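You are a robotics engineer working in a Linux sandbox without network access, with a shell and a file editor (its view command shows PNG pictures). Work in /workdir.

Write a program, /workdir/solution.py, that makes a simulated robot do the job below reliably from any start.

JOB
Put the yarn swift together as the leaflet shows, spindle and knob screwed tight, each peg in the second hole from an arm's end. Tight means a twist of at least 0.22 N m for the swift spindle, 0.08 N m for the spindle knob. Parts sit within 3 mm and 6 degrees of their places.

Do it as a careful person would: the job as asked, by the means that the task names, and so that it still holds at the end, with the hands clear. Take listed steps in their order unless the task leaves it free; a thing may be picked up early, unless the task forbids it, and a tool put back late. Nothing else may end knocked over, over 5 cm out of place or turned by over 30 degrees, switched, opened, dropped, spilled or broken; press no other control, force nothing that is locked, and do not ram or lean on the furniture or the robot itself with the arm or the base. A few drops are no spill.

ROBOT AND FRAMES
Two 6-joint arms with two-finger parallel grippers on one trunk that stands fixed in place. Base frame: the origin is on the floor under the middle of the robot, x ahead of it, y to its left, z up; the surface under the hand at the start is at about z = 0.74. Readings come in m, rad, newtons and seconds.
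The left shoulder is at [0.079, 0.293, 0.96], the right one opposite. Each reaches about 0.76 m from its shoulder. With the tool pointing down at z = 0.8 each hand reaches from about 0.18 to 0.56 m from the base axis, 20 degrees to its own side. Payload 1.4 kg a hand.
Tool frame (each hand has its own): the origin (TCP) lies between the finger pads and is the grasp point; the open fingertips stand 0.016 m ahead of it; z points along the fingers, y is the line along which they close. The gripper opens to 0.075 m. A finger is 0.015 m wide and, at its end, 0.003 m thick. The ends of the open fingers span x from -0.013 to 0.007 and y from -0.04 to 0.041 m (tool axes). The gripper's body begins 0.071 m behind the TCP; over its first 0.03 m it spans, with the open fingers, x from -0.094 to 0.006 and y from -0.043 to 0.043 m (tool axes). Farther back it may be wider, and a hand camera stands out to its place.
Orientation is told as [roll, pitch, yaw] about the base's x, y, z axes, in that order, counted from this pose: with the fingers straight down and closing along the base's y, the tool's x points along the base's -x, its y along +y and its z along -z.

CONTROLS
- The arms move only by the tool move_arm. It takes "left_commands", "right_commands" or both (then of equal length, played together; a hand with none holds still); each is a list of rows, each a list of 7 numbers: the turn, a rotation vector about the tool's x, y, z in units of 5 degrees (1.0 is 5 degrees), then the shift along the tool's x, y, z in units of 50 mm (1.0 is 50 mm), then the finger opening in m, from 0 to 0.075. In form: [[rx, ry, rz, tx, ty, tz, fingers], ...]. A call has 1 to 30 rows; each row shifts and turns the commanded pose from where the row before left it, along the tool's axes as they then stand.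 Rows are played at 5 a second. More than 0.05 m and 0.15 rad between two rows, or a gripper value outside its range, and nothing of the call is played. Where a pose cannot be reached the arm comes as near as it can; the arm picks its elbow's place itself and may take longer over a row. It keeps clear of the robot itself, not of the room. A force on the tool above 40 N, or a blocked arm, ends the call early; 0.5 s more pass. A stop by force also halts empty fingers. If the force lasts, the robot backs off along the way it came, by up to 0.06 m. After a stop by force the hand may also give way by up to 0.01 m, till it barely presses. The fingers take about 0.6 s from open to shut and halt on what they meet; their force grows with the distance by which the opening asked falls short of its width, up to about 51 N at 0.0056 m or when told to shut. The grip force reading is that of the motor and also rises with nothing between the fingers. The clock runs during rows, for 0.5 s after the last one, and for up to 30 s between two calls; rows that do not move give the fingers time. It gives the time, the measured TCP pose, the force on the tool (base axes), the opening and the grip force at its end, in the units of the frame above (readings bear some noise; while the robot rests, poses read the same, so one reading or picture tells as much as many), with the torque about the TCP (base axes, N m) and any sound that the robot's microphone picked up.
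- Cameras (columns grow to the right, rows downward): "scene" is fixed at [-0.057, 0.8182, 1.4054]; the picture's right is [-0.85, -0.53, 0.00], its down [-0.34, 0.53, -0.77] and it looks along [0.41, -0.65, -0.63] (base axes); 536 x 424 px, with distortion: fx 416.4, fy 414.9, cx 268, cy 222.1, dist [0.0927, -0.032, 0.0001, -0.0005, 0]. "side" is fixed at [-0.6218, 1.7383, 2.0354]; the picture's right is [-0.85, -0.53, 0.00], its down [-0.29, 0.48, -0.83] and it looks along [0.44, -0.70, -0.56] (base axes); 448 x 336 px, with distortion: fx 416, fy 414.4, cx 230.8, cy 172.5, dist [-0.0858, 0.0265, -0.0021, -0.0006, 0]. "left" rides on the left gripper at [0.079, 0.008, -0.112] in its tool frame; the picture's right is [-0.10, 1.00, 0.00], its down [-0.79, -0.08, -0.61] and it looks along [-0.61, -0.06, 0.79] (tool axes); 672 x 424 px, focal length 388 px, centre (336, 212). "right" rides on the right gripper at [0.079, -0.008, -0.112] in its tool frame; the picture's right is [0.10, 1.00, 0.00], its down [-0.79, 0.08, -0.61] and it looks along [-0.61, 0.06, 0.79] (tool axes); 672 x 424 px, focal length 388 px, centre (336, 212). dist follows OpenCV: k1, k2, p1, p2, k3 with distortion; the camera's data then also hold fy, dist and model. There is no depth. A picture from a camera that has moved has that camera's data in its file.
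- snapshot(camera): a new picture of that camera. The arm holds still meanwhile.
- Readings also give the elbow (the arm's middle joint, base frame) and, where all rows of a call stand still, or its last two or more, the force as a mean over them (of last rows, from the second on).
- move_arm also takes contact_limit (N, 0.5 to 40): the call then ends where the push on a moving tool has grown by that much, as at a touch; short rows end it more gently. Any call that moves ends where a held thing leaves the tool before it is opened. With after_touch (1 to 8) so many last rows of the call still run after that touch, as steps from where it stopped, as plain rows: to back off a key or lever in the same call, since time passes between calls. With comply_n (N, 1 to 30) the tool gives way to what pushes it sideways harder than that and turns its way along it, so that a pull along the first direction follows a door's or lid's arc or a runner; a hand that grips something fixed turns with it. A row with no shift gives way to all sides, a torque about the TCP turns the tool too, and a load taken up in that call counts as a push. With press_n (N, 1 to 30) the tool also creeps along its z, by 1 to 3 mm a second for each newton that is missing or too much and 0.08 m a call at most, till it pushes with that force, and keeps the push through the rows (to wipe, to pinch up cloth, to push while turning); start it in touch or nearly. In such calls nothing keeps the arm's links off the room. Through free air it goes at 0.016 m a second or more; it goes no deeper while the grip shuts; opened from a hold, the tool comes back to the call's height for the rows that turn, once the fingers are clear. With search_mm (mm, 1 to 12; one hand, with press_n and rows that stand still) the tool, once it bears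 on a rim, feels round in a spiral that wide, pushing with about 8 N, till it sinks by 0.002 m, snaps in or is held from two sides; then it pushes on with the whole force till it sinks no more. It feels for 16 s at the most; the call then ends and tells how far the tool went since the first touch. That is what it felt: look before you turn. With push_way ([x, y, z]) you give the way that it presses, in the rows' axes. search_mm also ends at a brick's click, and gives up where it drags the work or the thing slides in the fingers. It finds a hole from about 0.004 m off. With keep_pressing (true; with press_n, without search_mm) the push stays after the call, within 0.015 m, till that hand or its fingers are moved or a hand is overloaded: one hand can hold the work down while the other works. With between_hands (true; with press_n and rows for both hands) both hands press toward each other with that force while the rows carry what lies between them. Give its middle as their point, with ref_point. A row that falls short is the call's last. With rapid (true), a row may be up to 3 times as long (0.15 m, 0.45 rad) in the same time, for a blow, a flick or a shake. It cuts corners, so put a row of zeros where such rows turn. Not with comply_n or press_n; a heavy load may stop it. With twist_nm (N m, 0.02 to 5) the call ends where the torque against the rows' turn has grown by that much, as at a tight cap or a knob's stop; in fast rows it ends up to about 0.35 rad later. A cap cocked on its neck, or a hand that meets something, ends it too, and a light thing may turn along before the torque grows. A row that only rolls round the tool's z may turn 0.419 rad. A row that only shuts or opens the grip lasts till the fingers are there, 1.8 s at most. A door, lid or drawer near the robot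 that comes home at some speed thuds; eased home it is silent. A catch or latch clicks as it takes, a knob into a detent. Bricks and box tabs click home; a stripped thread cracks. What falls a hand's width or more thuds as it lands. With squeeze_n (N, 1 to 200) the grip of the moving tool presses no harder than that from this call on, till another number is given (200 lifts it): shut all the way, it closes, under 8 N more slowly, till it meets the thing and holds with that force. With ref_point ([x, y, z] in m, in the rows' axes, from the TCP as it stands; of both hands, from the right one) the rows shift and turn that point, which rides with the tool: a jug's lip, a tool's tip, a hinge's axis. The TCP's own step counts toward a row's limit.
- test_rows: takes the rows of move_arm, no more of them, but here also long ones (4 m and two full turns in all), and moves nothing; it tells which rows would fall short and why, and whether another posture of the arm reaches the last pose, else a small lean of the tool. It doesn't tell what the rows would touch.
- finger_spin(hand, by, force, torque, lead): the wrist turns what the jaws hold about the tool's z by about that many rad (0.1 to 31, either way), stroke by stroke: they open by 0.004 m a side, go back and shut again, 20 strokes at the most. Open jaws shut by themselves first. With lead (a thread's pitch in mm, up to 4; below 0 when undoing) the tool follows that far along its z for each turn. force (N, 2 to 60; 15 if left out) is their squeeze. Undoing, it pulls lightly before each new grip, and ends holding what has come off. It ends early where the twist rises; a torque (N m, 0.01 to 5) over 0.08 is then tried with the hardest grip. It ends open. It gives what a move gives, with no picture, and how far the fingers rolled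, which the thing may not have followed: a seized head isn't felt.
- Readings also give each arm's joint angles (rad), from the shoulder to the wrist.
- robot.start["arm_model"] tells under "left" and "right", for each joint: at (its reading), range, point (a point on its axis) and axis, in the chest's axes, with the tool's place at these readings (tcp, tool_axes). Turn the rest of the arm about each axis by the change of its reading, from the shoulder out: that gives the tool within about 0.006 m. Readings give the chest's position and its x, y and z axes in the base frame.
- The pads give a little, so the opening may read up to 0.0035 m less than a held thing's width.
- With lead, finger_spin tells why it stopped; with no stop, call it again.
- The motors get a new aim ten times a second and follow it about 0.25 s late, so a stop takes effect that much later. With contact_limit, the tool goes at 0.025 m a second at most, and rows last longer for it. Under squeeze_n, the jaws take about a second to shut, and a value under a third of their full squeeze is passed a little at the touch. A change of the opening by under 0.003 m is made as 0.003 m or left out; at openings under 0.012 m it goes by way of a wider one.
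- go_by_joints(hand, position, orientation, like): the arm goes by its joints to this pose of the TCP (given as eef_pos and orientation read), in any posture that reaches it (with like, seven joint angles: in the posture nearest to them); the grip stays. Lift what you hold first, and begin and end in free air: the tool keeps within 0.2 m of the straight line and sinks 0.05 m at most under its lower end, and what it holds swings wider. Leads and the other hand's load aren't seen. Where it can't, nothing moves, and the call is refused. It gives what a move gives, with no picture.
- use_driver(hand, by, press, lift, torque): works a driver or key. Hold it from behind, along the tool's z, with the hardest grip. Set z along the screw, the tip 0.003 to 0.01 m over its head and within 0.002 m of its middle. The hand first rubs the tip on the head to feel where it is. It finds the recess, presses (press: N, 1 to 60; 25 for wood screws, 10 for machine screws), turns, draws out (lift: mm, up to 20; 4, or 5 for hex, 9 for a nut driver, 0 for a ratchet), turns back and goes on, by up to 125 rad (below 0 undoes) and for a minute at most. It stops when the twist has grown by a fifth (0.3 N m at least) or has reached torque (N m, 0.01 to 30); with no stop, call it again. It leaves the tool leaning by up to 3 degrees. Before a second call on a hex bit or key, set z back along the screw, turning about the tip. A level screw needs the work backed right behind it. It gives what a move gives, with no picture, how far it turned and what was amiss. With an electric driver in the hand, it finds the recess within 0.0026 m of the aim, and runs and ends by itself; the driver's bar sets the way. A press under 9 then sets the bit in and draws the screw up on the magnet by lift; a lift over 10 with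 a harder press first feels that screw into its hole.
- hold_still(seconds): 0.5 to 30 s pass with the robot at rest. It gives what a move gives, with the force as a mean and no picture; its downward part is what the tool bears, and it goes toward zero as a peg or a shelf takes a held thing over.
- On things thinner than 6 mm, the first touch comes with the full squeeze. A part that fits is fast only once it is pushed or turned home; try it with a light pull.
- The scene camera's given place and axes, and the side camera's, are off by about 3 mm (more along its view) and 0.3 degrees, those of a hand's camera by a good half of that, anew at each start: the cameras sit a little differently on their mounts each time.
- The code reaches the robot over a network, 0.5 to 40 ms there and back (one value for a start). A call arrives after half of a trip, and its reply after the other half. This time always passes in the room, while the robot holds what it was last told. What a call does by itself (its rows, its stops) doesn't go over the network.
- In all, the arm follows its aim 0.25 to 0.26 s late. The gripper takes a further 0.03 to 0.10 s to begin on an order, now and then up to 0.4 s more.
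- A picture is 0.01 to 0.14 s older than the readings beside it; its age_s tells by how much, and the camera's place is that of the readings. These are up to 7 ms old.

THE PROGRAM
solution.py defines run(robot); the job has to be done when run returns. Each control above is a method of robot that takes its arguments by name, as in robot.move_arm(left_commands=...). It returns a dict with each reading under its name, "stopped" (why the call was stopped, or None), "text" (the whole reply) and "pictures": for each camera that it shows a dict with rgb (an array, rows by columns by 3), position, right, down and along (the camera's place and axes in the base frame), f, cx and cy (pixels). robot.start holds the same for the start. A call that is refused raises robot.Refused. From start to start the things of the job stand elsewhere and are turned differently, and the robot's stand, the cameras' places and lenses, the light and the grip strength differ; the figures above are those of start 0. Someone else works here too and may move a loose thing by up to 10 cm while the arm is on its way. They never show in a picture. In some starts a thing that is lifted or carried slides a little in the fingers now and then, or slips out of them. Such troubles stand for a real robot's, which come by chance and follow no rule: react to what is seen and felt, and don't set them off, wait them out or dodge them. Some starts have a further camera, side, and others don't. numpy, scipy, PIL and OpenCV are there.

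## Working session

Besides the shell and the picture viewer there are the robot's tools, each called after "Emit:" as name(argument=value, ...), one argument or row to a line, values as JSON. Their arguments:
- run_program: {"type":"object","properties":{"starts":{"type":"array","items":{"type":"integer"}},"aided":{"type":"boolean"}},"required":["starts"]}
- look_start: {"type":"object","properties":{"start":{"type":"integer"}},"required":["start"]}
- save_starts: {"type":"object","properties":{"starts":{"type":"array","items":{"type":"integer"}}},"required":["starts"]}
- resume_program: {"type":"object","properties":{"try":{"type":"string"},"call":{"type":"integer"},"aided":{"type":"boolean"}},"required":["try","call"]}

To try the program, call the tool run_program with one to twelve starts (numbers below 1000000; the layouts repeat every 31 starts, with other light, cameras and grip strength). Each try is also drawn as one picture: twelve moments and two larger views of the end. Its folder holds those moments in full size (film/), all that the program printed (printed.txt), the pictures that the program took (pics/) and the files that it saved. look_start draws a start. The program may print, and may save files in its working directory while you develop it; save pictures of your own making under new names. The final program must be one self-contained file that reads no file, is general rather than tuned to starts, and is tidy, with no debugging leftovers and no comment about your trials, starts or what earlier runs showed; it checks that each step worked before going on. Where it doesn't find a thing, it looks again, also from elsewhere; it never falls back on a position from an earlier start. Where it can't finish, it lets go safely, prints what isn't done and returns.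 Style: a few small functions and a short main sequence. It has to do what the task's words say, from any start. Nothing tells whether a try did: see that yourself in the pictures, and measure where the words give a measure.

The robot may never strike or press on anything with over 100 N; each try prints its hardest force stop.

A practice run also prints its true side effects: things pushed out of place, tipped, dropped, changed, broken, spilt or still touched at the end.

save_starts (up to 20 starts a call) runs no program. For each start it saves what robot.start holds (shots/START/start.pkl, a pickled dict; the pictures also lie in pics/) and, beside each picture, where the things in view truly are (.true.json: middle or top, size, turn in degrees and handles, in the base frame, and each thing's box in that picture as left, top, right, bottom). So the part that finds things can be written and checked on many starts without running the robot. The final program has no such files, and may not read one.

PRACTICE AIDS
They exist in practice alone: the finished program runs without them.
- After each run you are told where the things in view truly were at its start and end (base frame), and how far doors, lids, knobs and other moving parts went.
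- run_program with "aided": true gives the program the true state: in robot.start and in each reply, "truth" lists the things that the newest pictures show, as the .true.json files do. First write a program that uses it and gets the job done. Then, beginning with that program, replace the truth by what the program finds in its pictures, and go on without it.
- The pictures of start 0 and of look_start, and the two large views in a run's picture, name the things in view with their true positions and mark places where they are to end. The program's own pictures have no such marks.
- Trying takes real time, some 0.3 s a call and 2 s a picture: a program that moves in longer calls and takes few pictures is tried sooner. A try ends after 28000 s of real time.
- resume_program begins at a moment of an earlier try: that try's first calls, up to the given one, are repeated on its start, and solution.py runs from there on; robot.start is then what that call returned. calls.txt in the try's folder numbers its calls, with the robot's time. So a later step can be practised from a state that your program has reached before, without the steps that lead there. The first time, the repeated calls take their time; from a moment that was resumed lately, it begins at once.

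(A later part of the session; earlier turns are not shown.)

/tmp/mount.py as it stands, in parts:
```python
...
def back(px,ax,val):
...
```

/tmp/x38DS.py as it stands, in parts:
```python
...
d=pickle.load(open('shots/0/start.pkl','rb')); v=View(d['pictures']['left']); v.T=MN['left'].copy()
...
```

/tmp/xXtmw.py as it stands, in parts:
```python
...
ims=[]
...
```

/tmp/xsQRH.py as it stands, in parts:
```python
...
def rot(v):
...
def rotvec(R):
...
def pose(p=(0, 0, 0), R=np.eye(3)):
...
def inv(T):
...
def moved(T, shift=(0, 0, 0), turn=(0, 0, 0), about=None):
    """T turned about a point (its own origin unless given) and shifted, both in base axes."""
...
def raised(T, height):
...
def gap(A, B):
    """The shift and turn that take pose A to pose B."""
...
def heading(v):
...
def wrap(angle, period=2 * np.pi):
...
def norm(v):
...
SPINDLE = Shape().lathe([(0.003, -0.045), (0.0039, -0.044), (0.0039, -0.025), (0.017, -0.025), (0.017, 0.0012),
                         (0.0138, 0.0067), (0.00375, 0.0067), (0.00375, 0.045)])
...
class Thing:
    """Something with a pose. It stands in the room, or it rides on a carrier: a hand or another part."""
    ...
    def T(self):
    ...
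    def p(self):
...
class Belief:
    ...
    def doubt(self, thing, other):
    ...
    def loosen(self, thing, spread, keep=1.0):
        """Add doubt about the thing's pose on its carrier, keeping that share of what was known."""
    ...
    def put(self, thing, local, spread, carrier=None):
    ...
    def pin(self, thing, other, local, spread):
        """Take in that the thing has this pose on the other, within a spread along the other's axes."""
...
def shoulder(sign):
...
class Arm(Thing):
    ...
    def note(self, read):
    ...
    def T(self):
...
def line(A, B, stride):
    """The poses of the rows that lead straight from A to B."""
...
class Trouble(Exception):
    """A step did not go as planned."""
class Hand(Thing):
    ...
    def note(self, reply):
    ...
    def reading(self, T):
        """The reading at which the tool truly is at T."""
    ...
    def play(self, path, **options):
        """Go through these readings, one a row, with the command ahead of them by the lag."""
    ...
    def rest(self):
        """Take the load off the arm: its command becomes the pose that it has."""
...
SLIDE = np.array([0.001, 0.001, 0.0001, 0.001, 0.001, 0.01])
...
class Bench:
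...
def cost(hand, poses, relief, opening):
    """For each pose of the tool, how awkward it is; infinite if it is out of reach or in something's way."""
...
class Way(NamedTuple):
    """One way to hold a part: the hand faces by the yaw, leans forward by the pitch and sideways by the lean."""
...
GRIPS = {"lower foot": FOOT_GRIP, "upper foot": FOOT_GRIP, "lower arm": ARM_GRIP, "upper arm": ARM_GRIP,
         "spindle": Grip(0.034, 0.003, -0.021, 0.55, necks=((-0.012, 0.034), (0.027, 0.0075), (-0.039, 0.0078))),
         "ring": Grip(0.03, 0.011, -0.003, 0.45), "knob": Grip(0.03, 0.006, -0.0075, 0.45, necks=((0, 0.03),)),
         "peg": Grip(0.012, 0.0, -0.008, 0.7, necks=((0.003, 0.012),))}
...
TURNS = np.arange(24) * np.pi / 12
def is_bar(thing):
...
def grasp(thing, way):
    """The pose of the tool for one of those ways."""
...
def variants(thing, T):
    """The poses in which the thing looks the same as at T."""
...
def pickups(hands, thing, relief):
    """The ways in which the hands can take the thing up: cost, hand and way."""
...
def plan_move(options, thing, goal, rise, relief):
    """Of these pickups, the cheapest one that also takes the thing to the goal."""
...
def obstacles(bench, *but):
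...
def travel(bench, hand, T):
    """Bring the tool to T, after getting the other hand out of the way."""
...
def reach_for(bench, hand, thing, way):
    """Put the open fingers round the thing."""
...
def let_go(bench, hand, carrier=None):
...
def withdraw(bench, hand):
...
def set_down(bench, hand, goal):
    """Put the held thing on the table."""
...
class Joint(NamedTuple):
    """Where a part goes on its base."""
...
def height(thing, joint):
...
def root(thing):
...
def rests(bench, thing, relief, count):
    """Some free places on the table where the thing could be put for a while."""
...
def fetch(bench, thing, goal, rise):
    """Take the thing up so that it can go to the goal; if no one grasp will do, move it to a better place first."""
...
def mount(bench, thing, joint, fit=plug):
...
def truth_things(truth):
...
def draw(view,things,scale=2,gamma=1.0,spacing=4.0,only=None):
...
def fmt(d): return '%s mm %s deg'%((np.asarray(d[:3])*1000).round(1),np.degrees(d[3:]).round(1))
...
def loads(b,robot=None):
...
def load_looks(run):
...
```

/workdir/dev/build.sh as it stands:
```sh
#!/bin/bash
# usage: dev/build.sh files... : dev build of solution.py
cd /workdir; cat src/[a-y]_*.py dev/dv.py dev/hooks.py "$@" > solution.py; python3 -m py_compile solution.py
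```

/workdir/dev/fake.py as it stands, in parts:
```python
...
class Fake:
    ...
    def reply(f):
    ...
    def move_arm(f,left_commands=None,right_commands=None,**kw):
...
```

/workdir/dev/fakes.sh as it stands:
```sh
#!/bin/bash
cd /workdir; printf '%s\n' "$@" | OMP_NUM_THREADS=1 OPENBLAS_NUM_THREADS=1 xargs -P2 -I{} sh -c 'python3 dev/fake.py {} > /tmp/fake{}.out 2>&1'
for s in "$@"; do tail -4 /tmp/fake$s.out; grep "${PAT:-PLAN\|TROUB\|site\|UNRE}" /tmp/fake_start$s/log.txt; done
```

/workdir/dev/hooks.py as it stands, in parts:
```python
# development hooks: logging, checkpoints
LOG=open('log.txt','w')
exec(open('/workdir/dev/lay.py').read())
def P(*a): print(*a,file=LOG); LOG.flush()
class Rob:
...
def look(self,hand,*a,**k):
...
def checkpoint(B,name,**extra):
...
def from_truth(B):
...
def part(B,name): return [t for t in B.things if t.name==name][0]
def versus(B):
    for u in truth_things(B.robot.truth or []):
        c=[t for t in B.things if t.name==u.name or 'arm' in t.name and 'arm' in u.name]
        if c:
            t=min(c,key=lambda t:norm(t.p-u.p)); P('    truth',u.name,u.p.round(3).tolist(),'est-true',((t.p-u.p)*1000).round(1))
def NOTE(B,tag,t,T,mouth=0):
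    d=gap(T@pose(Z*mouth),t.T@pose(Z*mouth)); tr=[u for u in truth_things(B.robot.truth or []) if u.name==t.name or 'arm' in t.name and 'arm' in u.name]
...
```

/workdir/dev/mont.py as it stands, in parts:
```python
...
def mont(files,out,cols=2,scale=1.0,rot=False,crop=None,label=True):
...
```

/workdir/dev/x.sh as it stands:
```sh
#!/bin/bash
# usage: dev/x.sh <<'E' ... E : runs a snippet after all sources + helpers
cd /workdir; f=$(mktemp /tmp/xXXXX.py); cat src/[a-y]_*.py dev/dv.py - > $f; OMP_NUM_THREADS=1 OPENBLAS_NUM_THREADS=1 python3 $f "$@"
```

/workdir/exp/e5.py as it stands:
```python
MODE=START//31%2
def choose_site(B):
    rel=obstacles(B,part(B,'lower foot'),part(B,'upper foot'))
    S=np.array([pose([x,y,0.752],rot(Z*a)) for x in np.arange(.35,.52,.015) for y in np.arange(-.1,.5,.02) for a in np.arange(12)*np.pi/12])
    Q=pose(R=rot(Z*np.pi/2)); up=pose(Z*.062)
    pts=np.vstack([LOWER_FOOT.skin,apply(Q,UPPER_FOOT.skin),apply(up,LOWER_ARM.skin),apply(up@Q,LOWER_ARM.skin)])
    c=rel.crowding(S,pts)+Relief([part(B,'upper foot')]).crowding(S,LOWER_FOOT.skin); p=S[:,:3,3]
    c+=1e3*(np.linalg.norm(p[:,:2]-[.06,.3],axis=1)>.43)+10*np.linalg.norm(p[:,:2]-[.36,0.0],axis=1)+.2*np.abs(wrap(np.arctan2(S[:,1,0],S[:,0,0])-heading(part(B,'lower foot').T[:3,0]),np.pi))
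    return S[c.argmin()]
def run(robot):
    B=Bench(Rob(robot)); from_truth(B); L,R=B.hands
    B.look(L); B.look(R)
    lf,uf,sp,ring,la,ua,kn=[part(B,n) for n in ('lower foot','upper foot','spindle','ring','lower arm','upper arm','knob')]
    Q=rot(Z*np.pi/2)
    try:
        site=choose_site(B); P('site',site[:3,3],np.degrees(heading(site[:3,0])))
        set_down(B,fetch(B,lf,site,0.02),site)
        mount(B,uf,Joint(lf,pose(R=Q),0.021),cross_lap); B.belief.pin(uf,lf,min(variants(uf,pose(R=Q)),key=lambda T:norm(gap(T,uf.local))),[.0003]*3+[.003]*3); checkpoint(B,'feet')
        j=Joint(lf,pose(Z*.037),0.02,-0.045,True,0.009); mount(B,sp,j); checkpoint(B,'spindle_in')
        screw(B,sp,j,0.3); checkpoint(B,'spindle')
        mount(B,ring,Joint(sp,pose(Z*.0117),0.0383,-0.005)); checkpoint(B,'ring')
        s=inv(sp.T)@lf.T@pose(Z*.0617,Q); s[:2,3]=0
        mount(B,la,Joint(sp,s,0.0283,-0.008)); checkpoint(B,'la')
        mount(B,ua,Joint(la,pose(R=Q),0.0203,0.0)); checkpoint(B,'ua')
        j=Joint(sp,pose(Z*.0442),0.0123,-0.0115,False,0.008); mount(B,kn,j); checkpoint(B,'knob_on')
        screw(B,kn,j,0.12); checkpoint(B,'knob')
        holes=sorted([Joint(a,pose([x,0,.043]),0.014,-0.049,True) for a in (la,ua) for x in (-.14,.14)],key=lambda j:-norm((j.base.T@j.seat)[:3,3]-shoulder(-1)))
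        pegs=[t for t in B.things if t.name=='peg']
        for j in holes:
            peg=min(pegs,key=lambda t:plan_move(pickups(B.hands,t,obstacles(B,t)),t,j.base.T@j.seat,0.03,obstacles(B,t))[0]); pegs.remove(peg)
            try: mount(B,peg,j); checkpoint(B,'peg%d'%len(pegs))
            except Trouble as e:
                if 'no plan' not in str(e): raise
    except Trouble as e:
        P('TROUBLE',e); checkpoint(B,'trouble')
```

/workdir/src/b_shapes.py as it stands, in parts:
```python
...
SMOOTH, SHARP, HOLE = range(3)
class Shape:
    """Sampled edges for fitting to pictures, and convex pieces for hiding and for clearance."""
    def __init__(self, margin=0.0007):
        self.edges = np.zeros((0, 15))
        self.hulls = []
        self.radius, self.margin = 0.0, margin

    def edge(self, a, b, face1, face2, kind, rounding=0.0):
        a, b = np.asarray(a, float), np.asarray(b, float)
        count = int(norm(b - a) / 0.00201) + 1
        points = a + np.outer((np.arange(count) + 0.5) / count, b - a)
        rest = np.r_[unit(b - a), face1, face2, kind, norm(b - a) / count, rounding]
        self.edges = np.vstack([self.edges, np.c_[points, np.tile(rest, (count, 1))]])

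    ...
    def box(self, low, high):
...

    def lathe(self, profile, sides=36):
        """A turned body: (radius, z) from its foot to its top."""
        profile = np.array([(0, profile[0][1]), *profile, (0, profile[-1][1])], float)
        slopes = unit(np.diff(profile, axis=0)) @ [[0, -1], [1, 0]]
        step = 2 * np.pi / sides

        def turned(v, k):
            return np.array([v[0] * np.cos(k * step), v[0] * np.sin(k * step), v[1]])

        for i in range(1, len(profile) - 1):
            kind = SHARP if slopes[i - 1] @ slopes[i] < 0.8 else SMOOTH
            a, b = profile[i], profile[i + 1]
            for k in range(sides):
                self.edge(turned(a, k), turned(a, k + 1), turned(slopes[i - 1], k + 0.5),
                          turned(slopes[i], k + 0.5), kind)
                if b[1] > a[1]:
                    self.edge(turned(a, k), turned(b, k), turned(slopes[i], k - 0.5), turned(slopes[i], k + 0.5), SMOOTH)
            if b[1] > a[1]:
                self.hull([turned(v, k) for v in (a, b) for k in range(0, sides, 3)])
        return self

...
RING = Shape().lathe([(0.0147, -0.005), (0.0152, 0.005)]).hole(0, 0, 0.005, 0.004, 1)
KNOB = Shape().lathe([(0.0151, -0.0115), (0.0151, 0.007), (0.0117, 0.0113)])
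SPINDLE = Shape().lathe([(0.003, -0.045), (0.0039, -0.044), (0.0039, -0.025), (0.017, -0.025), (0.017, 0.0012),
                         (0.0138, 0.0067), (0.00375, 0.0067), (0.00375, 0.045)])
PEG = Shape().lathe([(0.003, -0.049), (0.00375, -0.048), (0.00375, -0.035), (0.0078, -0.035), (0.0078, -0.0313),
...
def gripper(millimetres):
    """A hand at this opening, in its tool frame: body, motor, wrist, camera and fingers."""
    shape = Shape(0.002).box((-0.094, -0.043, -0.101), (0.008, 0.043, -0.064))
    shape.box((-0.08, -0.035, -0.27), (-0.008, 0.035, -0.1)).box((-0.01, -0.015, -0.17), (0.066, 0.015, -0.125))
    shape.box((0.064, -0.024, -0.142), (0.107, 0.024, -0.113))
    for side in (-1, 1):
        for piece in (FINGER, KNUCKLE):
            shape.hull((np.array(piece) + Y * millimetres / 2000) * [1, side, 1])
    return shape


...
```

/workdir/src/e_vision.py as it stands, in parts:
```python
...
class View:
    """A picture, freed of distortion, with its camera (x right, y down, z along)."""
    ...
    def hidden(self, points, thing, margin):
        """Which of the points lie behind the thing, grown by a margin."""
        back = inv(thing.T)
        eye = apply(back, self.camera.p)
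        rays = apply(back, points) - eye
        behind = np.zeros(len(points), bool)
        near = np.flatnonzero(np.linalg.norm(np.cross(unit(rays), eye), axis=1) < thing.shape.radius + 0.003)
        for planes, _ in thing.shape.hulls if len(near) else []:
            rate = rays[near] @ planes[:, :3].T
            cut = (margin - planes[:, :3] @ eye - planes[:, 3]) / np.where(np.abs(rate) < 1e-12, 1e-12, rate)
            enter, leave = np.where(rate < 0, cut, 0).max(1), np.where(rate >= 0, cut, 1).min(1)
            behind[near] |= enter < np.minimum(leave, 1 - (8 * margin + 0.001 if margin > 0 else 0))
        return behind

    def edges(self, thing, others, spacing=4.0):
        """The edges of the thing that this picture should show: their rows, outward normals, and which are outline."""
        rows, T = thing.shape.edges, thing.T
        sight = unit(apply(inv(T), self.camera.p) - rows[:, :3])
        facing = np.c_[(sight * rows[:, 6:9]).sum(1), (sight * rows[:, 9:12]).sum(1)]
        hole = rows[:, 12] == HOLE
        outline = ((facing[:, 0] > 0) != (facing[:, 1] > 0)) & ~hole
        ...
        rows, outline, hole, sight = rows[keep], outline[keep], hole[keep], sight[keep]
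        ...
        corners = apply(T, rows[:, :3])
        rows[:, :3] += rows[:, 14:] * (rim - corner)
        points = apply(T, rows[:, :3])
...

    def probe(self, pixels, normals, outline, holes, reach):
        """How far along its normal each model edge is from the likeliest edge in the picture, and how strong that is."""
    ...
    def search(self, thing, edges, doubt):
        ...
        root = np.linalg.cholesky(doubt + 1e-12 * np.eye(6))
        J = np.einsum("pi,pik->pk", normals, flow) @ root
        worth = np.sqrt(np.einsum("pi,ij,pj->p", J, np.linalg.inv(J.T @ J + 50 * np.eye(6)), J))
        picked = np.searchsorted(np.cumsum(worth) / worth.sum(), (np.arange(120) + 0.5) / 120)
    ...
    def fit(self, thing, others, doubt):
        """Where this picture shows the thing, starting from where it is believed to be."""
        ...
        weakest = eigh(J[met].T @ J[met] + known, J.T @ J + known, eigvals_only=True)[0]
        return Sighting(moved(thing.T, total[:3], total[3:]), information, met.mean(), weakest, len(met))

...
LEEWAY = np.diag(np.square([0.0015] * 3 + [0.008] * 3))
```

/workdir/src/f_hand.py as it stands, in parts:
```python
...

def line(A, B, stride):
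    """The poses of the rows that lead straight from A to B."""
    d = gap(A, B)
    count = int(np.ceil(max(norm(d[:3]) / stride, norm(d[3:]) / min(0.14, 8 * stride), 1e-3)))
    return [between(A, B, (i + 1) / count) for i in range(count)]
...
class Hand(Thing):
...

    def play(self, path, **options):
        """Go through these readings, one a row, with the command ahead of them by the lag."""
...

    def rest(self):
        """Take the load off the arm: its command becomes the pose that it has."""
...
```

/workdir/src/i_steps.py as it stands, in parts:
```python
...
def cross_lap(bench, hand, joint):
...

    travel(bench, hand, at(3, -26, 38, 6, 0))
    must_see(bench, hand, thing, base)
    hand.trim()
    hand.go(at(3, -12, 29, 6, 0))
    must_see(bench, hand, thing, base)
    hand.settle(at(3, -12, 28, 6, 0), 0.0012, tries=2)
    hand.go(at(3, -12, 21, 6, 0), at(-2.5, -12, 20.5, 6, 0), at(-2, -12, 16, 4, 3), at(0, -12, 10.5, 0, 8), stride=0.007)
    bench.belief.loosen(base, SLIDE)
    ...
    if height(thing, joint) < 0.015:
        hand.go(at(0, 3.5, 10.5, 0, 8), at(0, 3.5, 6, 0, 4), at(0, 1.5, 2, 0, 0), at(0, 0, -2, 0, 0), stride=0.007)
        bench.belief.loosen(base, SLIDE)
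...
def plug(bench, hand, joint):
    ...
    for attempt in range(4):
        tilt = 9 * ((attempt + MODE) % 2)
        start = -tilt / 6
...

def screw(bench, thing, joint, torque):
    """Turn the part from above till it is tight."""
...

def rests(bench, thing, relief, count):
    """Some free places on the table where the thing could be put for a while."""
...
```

View /workdir/m.png

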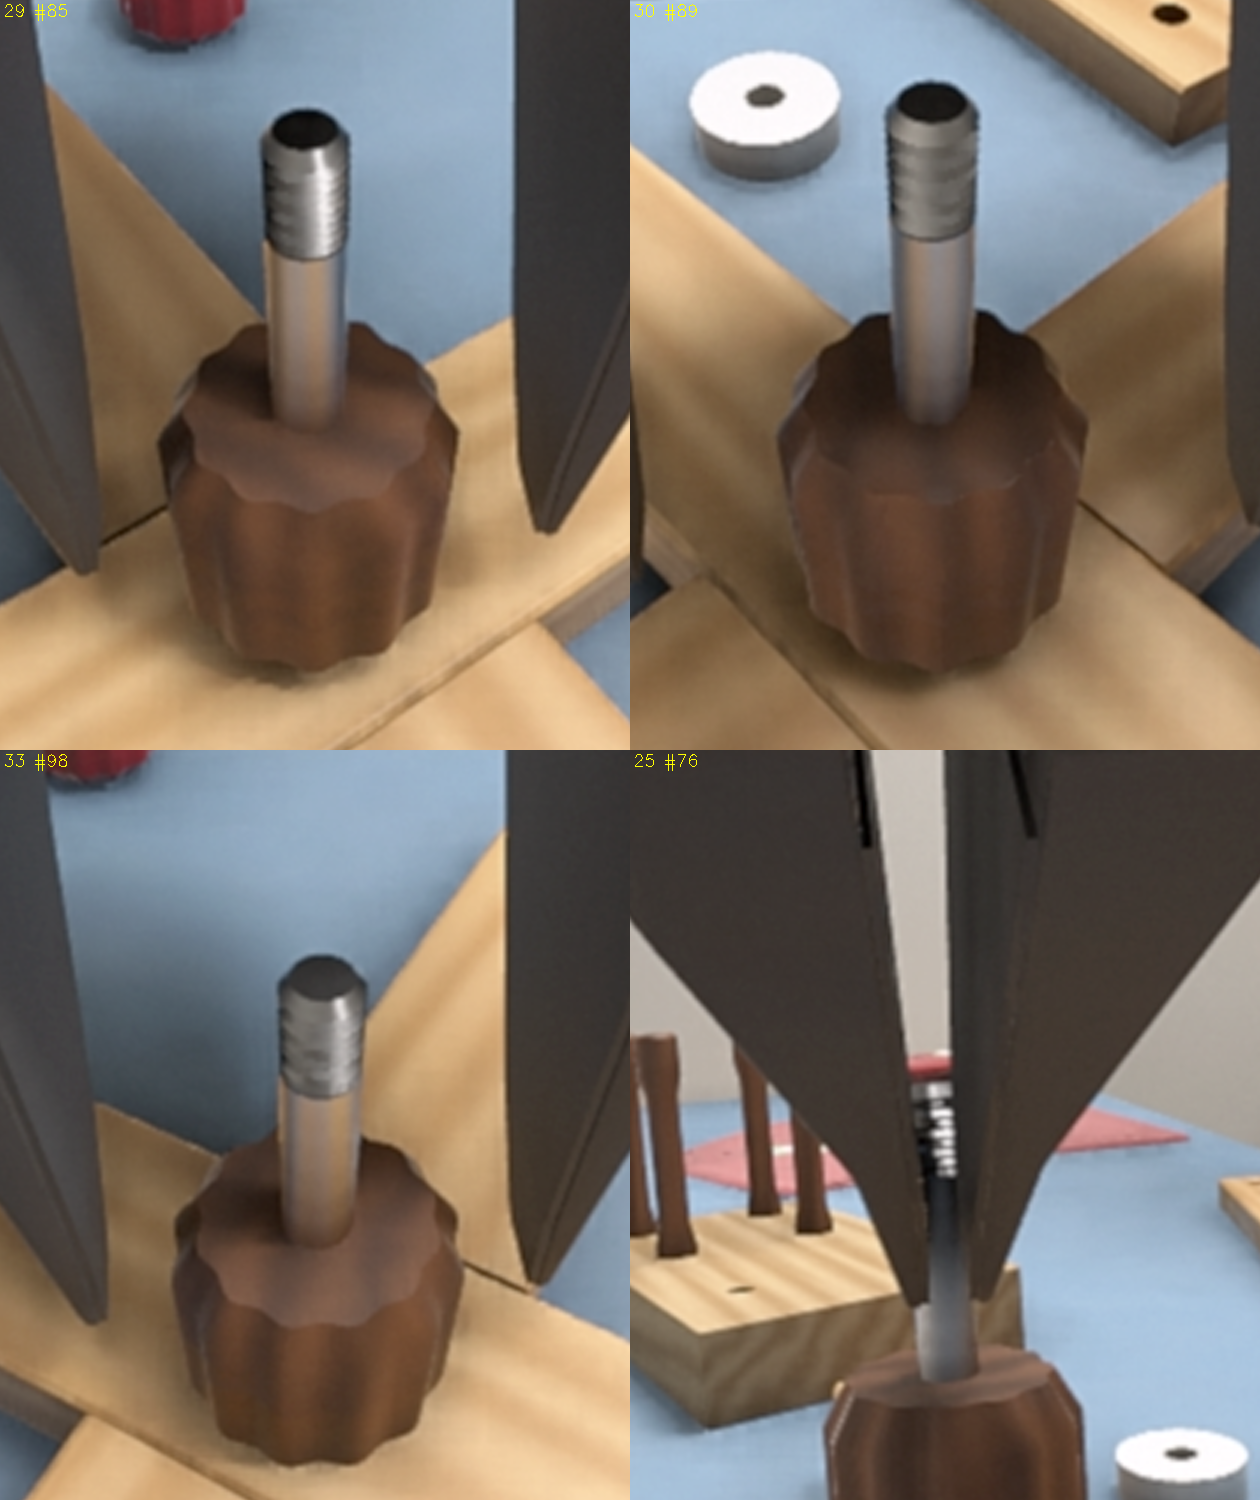

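```bash
cd /workdir; python3 - <<'E'
import re
def sub(f,a,b,n=1):
    s=open(f).read(); assert s.count(a)>=1,(f,a); open(f,'w').write(s.replace(a,b) if n==0 else s.replace(a,b,n))
f='src/b_shapes.py'
sub(f,'np.zeros((0, 15))','np.zeros((0, 16))')
sub(f,'kind, rounding=0.0):','kind, rounding=0.0, roughness=0.0):')
sub(f,'norm(b - a) / count, rounding]','norm(b - a) / count, rounding, roughness]')
sub(f,'''    def lathe(self, profile, sides=36):
        """A turned body: (radius, z) from its foot to its top."""''','''    def lathe(self, profile, flutes=0.0, sides=36):
        """A turned body: (radius, z) from its foot to its top. Its wide part may have flutes that deep."""''')
sub(f,'''            for k in range(sides):
                self.edge(turned(a, k), turned(a, k + 1), turned(slopes[i - 1], k + 0.5),
                          turned(slopes[i], k + 0.5), kind)
                if b[1] > a[1]:
                    self.edge(turned(a, k), turned(b, k), turned(slopes[i], k - 0.5), turned(slopes[i], k + 0.5), SMOOTH)''',
'''            rough = flutes / 2 * (a[0] > 0.01)
            for k in range(sides):
                self.edge(turned(a - [rough, 0], k), turned(a - [rough, 0], k + 1), turned(slopes[i - 1], k + 0.5),
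                          turned(slopes[i], k + 0.5), kind, roughness=rough)
                if b[1] > a[1]:
                    self.edge(turned(a, k), turned(b, k), turned(slopes[i], k - 0.5), turned(slopes[i], k + 0.5), SMOOTH,
                              roughness=rough / 2)''')
sub(f,'KNOB = Shape().lathe([(0.0151, -0.0115), (0.0151, 0.007), (0.0117, 0.0113)])','KNOB = Shape().lathe([(0.0151, -0.0115), (0.0151, 0.007), (0.0122, 0.0113)], 0.001)')
sub(f,'(0.0138, 0.0067), (0.00375, 0.0067), (0.00375, 0.045)])','(0.0143, 0.0067), (0.00375, 0.0067), (0.00375, 0.0436), (0.0026, 0.045)], 0.0012)')
sub(f,'Shape(0.002).box((-0.094, -0.043, -0.101)','Shape(0.002).box((-0.099, -0.043, -0.101)')
f='src/e_vision.py'
sub(f,'behind[near] |= enter < np.minimum(leave, 1 - (8 * margin + 0.001 if margin > 0 else 0))','behind[near] |= (enter > 0) & (enter < np.minimum(leave, 1 - (8 * margin + 0.001 if margin > 0 else 0)))')
sub(f,'rows[:, :3] += rows[:, 14:] * (rim - corner)','rows[:, :3] += rows[:, 14:15] * (rim - corner)')
sub(f,'''            J = np.einsum("pi,pik->pk", normals, flow)
            offset, weight = self.probe(pixels, normals, outline, rows[:, 12] == HOLE, reach)''','''            coarse = np.hypot(1, rows[:, 15:] * self.f[0] / norm(trial.p - self.camera.p) / 1.2)
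            J = np.einsum("pi,pik->pk", normals / coarse, flow)
            offset, weight = self.probe(pixels, normals * coarse, outline, rows[:, 12] == HOLE, reach)''')
sub(f,'information, met.mean(), weakest, len(met))','information, np.average(met, weights=1 + outline), weakest, len(met))')
E
cat > /tmp/t.py <<'E'
L=load_looks('012_start7'); ims=[]
for i in (20,23,25,27,28,29,30,31,33,34):
    l=L[i]; B=loads(l['state']); h=[h for h in B.hands if h.name==l['side']][0]
    v=View(dict(l['pic'],rgb=cv2.imdecode(l['pic']['png'],1)),h.camera)
    ev=B.things+B.fixtures+B.hands
    out=[]
    for n in ('spindle','knob'):
        t=[t for t in B.things if t.name==n][0]
        if i>29: B.belief.loosen(t,[0,0,.003,0,0,0])
        f=v.fit(t,[o for o in ev if o is not t],2*B.belief.doubt(t,v.camera)+LEEWAY)
        tr=[u for u in truth_things(l['truth']) if u.name==n]
        if f: out.append('%s met %.2f weak %.2f n %d %s'%(n,f.met,f.weakest,f.count,((f.T[:3,3]-tr[0].p)*1000).round(1) if tr else ''))
    print(i,out)
E
dev/x.sh < /tmp/t.py
```

```text
20 ['spindle met 0.85 weak 0.68 n 148 [-3.4  0.1 -0. ]']
23 ['spindle met 0.88 weak 0.73 n 125 [-2.3 -1.1 -1.1]', 'knob met 0.93 weak 0.87 n 45 [-2.2 -1.1 -0.5]']
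25 ['spindle met 0.91 weak 0.74 n 108 [0.5 1.1 0.5]', 'knob met 0.92 weak 0.86 n 50 [0.4 0.7 0.6]']
27 ['spindle met 0.84 weak 0.75 n 119 [0.2 0.4 0.8]', 'knob met 0.95 weak 0.91 n 40 [0.9 0.8 0.7]']
28 ['spindle met 0.75 weak 0.49 n 133 [ 1.  -1.3  1.2]', 'knob met 0.71 weak 0.56 n 45 [ 0.3 -1.3  1.8]']
29 ['spindle met 0.79 weak 0.56 n 178 [-0.4 -0.4  1.5]']
30 ['spindle met 0.69 weak 0.29 n 182 [1.1 1.1 1.8]']
31 ['spindle met 0.72 weak 0.40 n 179 [0.7 1.3 1.4]']
33 ['spindle met 0.82 weak 0.68 n 177 [0.1 0.  2.3]']
34 ['spindle met 0.83 weak 0.76 n 137 [-0.6 -1.   1.3]', 'knob met 0.72 weak 0.65 n 40 [-0.4 -0.5  0.4]']
```

```bash
cd /workdir; cat > /tmp/t.py <<'E'
L=load_looks('012_start7'); ims=[]
for i in (29,31,33,25):
    l=L[i]; B=loads(l['state']); h=[h for h in B.hands if h.name==l['side']][0]
    v=View(dict(l['pic'],rgb=cv2.imdecode(l['pic']['png'],1)),h.camera)
    ev=B.things+B.fixtures+B.hands
    t=[t for t in B.things if t.name=='spindle'][0]
    if i>29: B.belief.loosen(t,[0,0,.003,0,0,0])
    f=v.fit(t,[o for o in ev if o is not t],2*B.belief.doubt(t,v.camera)+LEEWAY)
    u=Thing('s',SPINDLE,f.T)
    im=draw(v,[u]+[o for o in ev if o is not t],3,only=[u])[::-1,::-1]
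    ims.append(np.ascontiguousarray(im[3*(80 if i!=25 else 174):3*(330 if i!=25 else 424),3*255:3*410]))
mont(ims,'m.png',4)
E
dev/x.sh < /tmp/t.py
```

```text
(no output)
```

View /workdir/m.png

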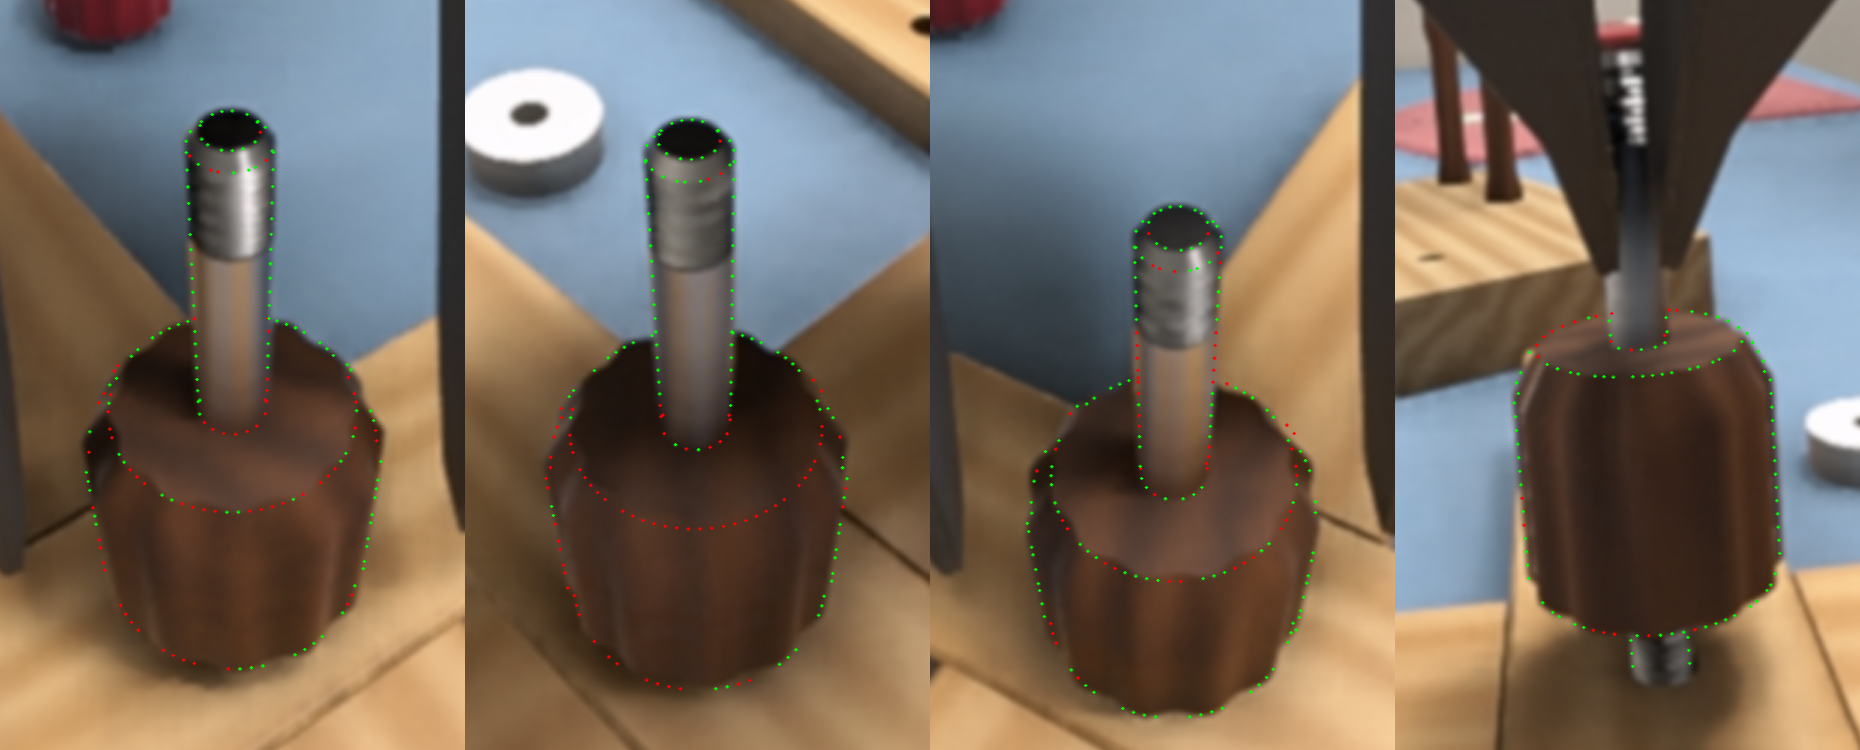

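```bash
cd /workdir; cat > dev/ed.py <<'E'
def sub(f,a,b,n=1):
    f=f if '/' in f else [g for g in __import__('glob').glob('/workdir/src/%s_*.py'%f)][0]
    s=open(f).read(); assert s.count(a)>=1,(f,a); open(f,'w').write(s.replace(a,b) if n==0 else s.replace(a,b,n))
def between(f,a,b,new):
    f=f if '/' in f else [g for g in __import__('glob').glob('/workdir/src/%s_*.py'%f)][0]
    s=open(f).read(); i=s.index(a); j=s.index(b,i) if b else len(s); open(f,'w').write(s[:i]+new+s[j:])
E
PYTHONPATH=dev python3 - <<'E'
from ed import *
sub('f','''def line(A, B, stride):''','''def line(A, B, stride, turn=0.14):''')
sub('f','min(0.14, 8 * stride)','min(turn, 9 * stride)')
between('f','    def play(self','    def rest(self','''    def play(self, path, grip=None, **options):
        """Set the fingers if a grip is given; then go through these readings, one a row, commanding ahead by the lag."""
        aims = [self.command]
        if grip is not None:
            self.grip, aims = grip, aims * 2
        for T in path:
            aims += line(aims[-1], moved(T, self.lag[:3], self.lag[3:]), 0.049, 0.44 if "rapid" in options else 0.14)
        for first in range(0, len(aims) - 1, 30):
            part = aims[first:first + 31]
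            steps = [inv(A) @ B for A, B in zip(part, part[1:])]
            rows = [[*map(float, np.r_[np.degrees(rotvec(d)) / 5, d[:3, 3] / 0.05]), self.grip] for d in steps]
            self.note(self.robot.move_arm(**{self.name + "_commands": rows}, **options))
            self.command = part[-1]
            stopped = self.reply["stopped"]
            if stopped or norm(gap(self.command, self.arm.read)[:3]) > 0.03:
                self.rest()
                raise Trouble(f"the {self.name} arm was stopped: {stopped or 'it fell short'}")

''')
between('i','def screw(','def rests(','''def sweep(hand, thing, relief):
    """The longest clockwise run of yaws in which the hand can hold the thing from above."""
    width = GRIPS[thing.name].width
    poses = np.array([grasp(thing, Way(-yaw, 0, 0, width)) for yaw in TURNS])
    free = np.isfinite(cost(hand, poses, relief, width + 0.016))
    runs = [np.argmin(np.roll(free, -i)) for i in range(len(TURNS))]
    return -TURNS[np.argmax(runs)] - TURNS[:max(runs)]


def stroke(bench, hand, thing, start, angle, step, press, twist):
    """Grip the thing, turn it while pressing it down, let go and turn back. Tells how far it went and if the twist rose."""
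    width = GRIPS[thing.name].width

    def at(turned, depth):
        return hand.reading(raised(grasp(thing, Way(start - turned, 0, 0, width)), 0.002 - depth))

    turns = np.linspace(0, angle, int(np.ceil(angle / step)) + 1)
    hand.lag, rose = np.zeros(6), False
    try:
        hand.play([at(0, press)] + [at(turned, press) for turned in turns[1:]], grip=0.0, rapid=True, twist_nm=twist)
    except Trouble as stop:
        P("   stop:", stop)
        rose = True
    angle = wrap(start - heading(-hand.T[:3, 0]) - 2) + 2
    hand.play([at(angle, 0)])
    bench.belief.loosen(root(thing), SLIDE * [1, 1, 1, 1, 1, 6 if rose else 2])
    thing.local = raised(thing.local, -0.00125 * angle / (2 * np.pi))
    bench.belief.loosen(thing, [0.0002, 0.0002, 0.0003, 0.003, 0.003, 0])
    hand.play([at(turned, 0) for turned in np.linspace(angle, 0, int(abs(angle) / 0.4) + 2)[1:]], grip=width + 0.014, rapid=True)
    return angle, rose


def screw(bench, thing, joint, torque):
    """Turn the part from above till it is tight."""
    relief, width = obstacles(bench, thing), GRIPS[thing.name].width
    hand, yaws = max([(hand, sweep(hand, thing, relief)) for hand in bench.hands],
                     key=lambda plan: len(plan[1]) - 10 * norm(plan[0].p - thing.p))
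    P("SWEEP", hand.name, len(yaws))
    reach_for(bench, hand, thing, Way(yaws[0], 0, 0, width))
    total, press = 0.0, 0.008 if thing.name == "spindle" else 0.005
    for count in range(24):
        angle, rose = stroke(bench, hand, thing, yaws[0], yaws[0] - yaws[-1], 0.39 if total < 27 else 0.15, press, 0.15)
        total += angle
        if rose or count % 2 == 0:
            bench.look(hand)
            NOTE(bench, 'turned %.1f' % total, thing, joint.base.T @ joint.seat)
            versus(bench, 'lower foot', 'lower arm')
        if rose and height(thing, joint) < 0.003:
            break
    for _ in range(2):
        angle, rose = stroke(bench, hand, thing, yaws[0], 0.6, 0.04, 2 * press, torque)
        bench.look(hand)
        NOTE(bench, 'tightened %.2f' % angle, thing, joint.base.T @ joint.seat)
        versus(bench, 'lower foot', 'lower arm')
    withdraw(bench, hand)


''')
sub('i','''at(3, -12, 21, 6, 0), at(-2.5, -12, 20.5, 6, 0), at(-2, -12, 16, 4, 3), at(0, -12, 10.5, 0, 8)''','''at(4, -12, 19, 7, 0), at(-2.5, -12, 18.5, 7, 0), at(-2, -12, 15, 4, 4), at(0, -12, 9, 0, 11)''')
sub('i','travel(bench, hand, at(3, -26, 38, 6, 0))','travel(bench, hand, at(4, -26, 38, 7, 0))')
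sub('i','at(3, -12, 29, 6, 0)','at(4, -12, 29, 7, 0)')
sub('i','at(3, -12, 28, 6, 0)','at(4, -12, 27, 7, 0)')
sub('i','at(0, 3.5, 10.5, 0, 8), at(0, 3.5, 6, 0, 4)','at(0, 3, 8, 0, 11), at(0, 3, 4.5, 0, 5)')
sub('i','((attempt + MODE) % 2)','(attempt % 2)')
sub('dev/hooks.py','def versus(B):','def versus(B,*names):')
sub('dev/hooks.py','''        if c:
            t=min(c,key=lambda t:norm(t.p-u.p)); P('    truth',u.name,u.p.round(3).tolist(),''','''        if c and (not names or u.name in names):
            t=min(c,key=lambda t:norm(t.p-u.p)); P('    truth',u.name,u.p.round(3).tolist(),'y%.0f est y%.0f'%(np.degrees(heading(u.T[:3,0])),np.degrees(heading(t.T[:3,0]))),''')
E
cat > exp/e6.py <<'E'
exec(open('/workdir/exp/e5.py').read().split('def run')[0])
_look2=Bench.look
def look2(B,hand):
    seen=_look2(B,hand); again=False
    for t in seen:
        if seen[t] is False and t is not hand.held:
            c=[u for u in truth_things(B.robot.truth or []) if u.name==t.name or 'arm' in t.name and 'arm' in u.name]
            if not c: continue
            u=min(c,key=lambda u:norm(u.p-t.p)); T=u.T
            if is_bar(t): T=min(variants(t,T),key=lambda T:norm(gap(T,t.T)))
            if (norm(u.p-t.p)>.006 or is_bar(t) and norm(gap(T,t.T)[3:])>.04) and (t.carrier is None or 'arm' in t.name):
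                P('TRUTH re-put',t.name,fmt(gap(t.T,T))); B.belief.put(t,inv(t.carrier.T)@T if t.carrier else T,[.002,.002,.0003,.002,.002,.015],t.carrier); again=True
    return _look2(B,hand) if again else seen
Bench.look=look2
def attempt(B,name,f):
    for k in range(3):
        try:
            f(); checkpoint(B,name); return
        except Trouble as e:
            P('TROUBLE',name,e); checkpoint(B,'trouble_%s%d'%(name,k))
            if 'no plan' in str(e): raise
            for h in B.hands:
                if h.held: let_go(B,h); withdraw(B,h)
    raise Trouble(name)
def run(robot):
    B=Bench(Rob(robot)); from_truth(B); L,R=B.hands
    B.look(L); B.look(R)
    lf,uf,sp,ring,la,ua,kn=[part(B,n) for n in ('lower foot','upper foot','spindle','ring','lower arm','upper arm','knob')]
    Q=rot(Z*np.pi/2)
    try:
        site=choose_site(B); P('site',site[:3,3],np.degrees(heading(site[:3,0])))
        attempt(B,'lf',lambda:set_down(B,fetch(B,lf,site,0.02),site))
        attempt(B,'feet',lambda:mount(B,uf,Joint(lf,pose(R=Q),0.021),cross_lap)); B.belief.pin(uf,lf,min(variants(uf,pose(R=Q)),key=lambda T:norm(gap(T,uf.local))),[.0003]*3+[.003]*3)
        j=Joint(lf,pose(Z*.037),0.02,-0.045,True,0.008); attempt(B,'spindle_in',lambda:mount(B,sp,j))
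        attempt(B,'spindle',lambda:screw(B,sp,j,0.4))
        attempt(B,'ring',lambda:mount(B,ring,Joint(sp,pose(Z*.0117),0.0383,-0.005)))
        s=inv(sp.T)@lf.T@pose(Z*.0617,Q); s[:2,3]=0
        attempt(B,'la',lambda:mount(B,la,Joint(sp,s,0.0283,-0.008)))
        attempt(B,'ua',lambda:mount(B,ua,Joint(la,pose(R=Q),0.0203,0.0)))
        j=Joint(sp,pose(Z*.0442),0.0123,-0.0115,False,0.008); attempt(B,'knob_on',lambda:mount(B,kn,j))
        attempt(B,'knob',lambda:screw(B,kn,j,0.2))
        holes=sorted([Joint(a,pose([x,0,.043]),0.014,-0.049,True) for a in (la,ua) for x in (-.14,.14)],key=lambda j:-norm((j.base.T@j.seat)[:3,3]-shoulder(-1)))
        pegs=[t for t in B.things if t.name=='peg']
        for j in holes:
            peg=min(pegs,key=lambda t:plan_move(pickups(B.hands,t,obstacles(B,t)),t,j.base.T@j.seat,0.03,obstacles(B,t))[0]); pegs.remove(peg)
            try: attempt(B,'peg%d'%len(pegs),lambda:mount(B,peg,j))
            except Trouble as e: pass
    except Trouble as e:
        P('GIVE UP',e)
E
sed -i 's/^LOG=open/from numpy import isfinite\nLOG=open/' dev/hooks.py; sed -i '/^from numpy import isfinite/d' dev/hooks.py
dev/build.sh exp/e6.py; PAT="PLAN\|TROUB\|site\|UNRE\|SWEEP\|GIVE" dev/fakes.sh 17 7 18 12 2>&1 | cut -c1-150
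```

```text
  File "<string>", line 1381, in attempt
  File "<string>", line 1404, in <lambda>
  File "<string>", line 1188, in screw
IndexError: index 0 is out of bounds for axis 0 with size 0
site [0.4  0.14 0.75] 150.0
PLAN lower foot 0.6 left [0.   0.15 0.   0.04 0.  ]
PLAN upper foot 1.6 left [3.14 0.3  0.05 0.04 0.  ]
PLAN spindle 2.7 left [0.   0.6  0.   0.03 0.  ]
SWEEP left 16
PLAN ring 1.2 left [0.79 0.45 0.   0.03 0.  ]
PLAN lower arm 1.2 left [3.14 0.   0.   0.03 0.  ]
PLAN upper arm 1.9 left [0.   0.15 0.07 0.03 0.  ]
PLAN knob 2.8 left [4.71 0.45 0.   0.03 0.  ]
SWEEP left 0
  File "<string>", line 1381, in attempt
  File "<string>", line 1404, in <lambda>
  File "<string>", line 1188, in screw
IndexError: index 0 is out of bounds for axis 0 with size 0
site [0.41 0.06 0.75] 0.0
PLAN lower foot 0.5 left [0.   0.3  0.   0.04 0.  ]
PLAN upper foot 1.5 left [3.14 0.3  0.05 0.04 0.  ]
PLAN spindle inf None None
PLAN relay 2.1 [0.35 0.39 0.76] left [0.   0.7  0.03 0.01 0.  ]
PLAN spindle 1.2 left [ 0.   -0.6   0.03  0.01  0.  ]
SWEEP left 16
PLAN ring 2.4 left [0.   0.45 0.   0.03 0.  ]
PLAN lower arm 1.8 left [3.14 0.3  0.   0.03 0.  ]
PLAN upper arm 1.7 left [0.   0.45 0.04 0.03 0.  ]
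PLAN knob 2.9 right [1.05 0.6  0.   0.03 0.  ]
SWEEP right 0
  File "<string>", line 1381, in attempt
  File "<string>", line 1404, in <lambda>
  File "<string>", line 1188, in screw
IndexError: index 0 is out of bounds for axis 0 with size 0
site [0.38 0.08 0.75] 150.0
PLAN lower foot 0.5 left [0.   0.15 0.   0.04 0.  ]
PLAN upper foot 1.5 left [0.   0.3  0.05 0.04 0.  ]
PLAN spindle 2.6 right [ 0.   -0.5   0.03  0.01  0.  ]
SWEEP left 16
PLAN ring 1.6 right [5.76 0.3  0.   0.03 0.  ]
PLAN lower arm 1.1 left [3.14 0.   0.   0.03 0.  ]
PLAN upper arm 1.6 left [0.   0.3  0.04 0.03 0.  ]
PLAN knob 3.0 left [4.19 0.45 0.   0.03 0.  ]
SWEEP left 0
  File "<string>", line 1381, in attempt
  File "<string>", line 1404, in <lambda>
  File "<string>", line 1188, in screw
IndexError: index 0 is out of bounds for axis 0 with size 0
site [0.38 0.12 0.75] 14.999999999999998
PLAN lower foot 0.5 left [0.   0.3  0.   0.04 0.  ]
PLAN upper foot 1.4 left [3.14 0.3  0.05 0.04 0.  ]
PLAN spindle inf None None
PLAN relay 2.9 [0.39 0.43 0.76] left [ 0.    0.6  -0.01  0.03  0.  ]
PLAN spindle 1.9 left [ 0.   -0.7   0.03  0.01  0.  ]
SWEEP left 15
PLAN ring 1.4 left [0.26 0.45 0.   0.03 0.  ]
PLAN lower arm 1.8 left [3.14 0.15 0.   0.03 0.  ]
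PLAN upper arm 1.8 left [0.   0.45 0.04 0.03 0.  ]
PLAN knob 3.2 left [ 1.05 -0.3   0.    0.03  0.  ]
SWEEP left 0
```

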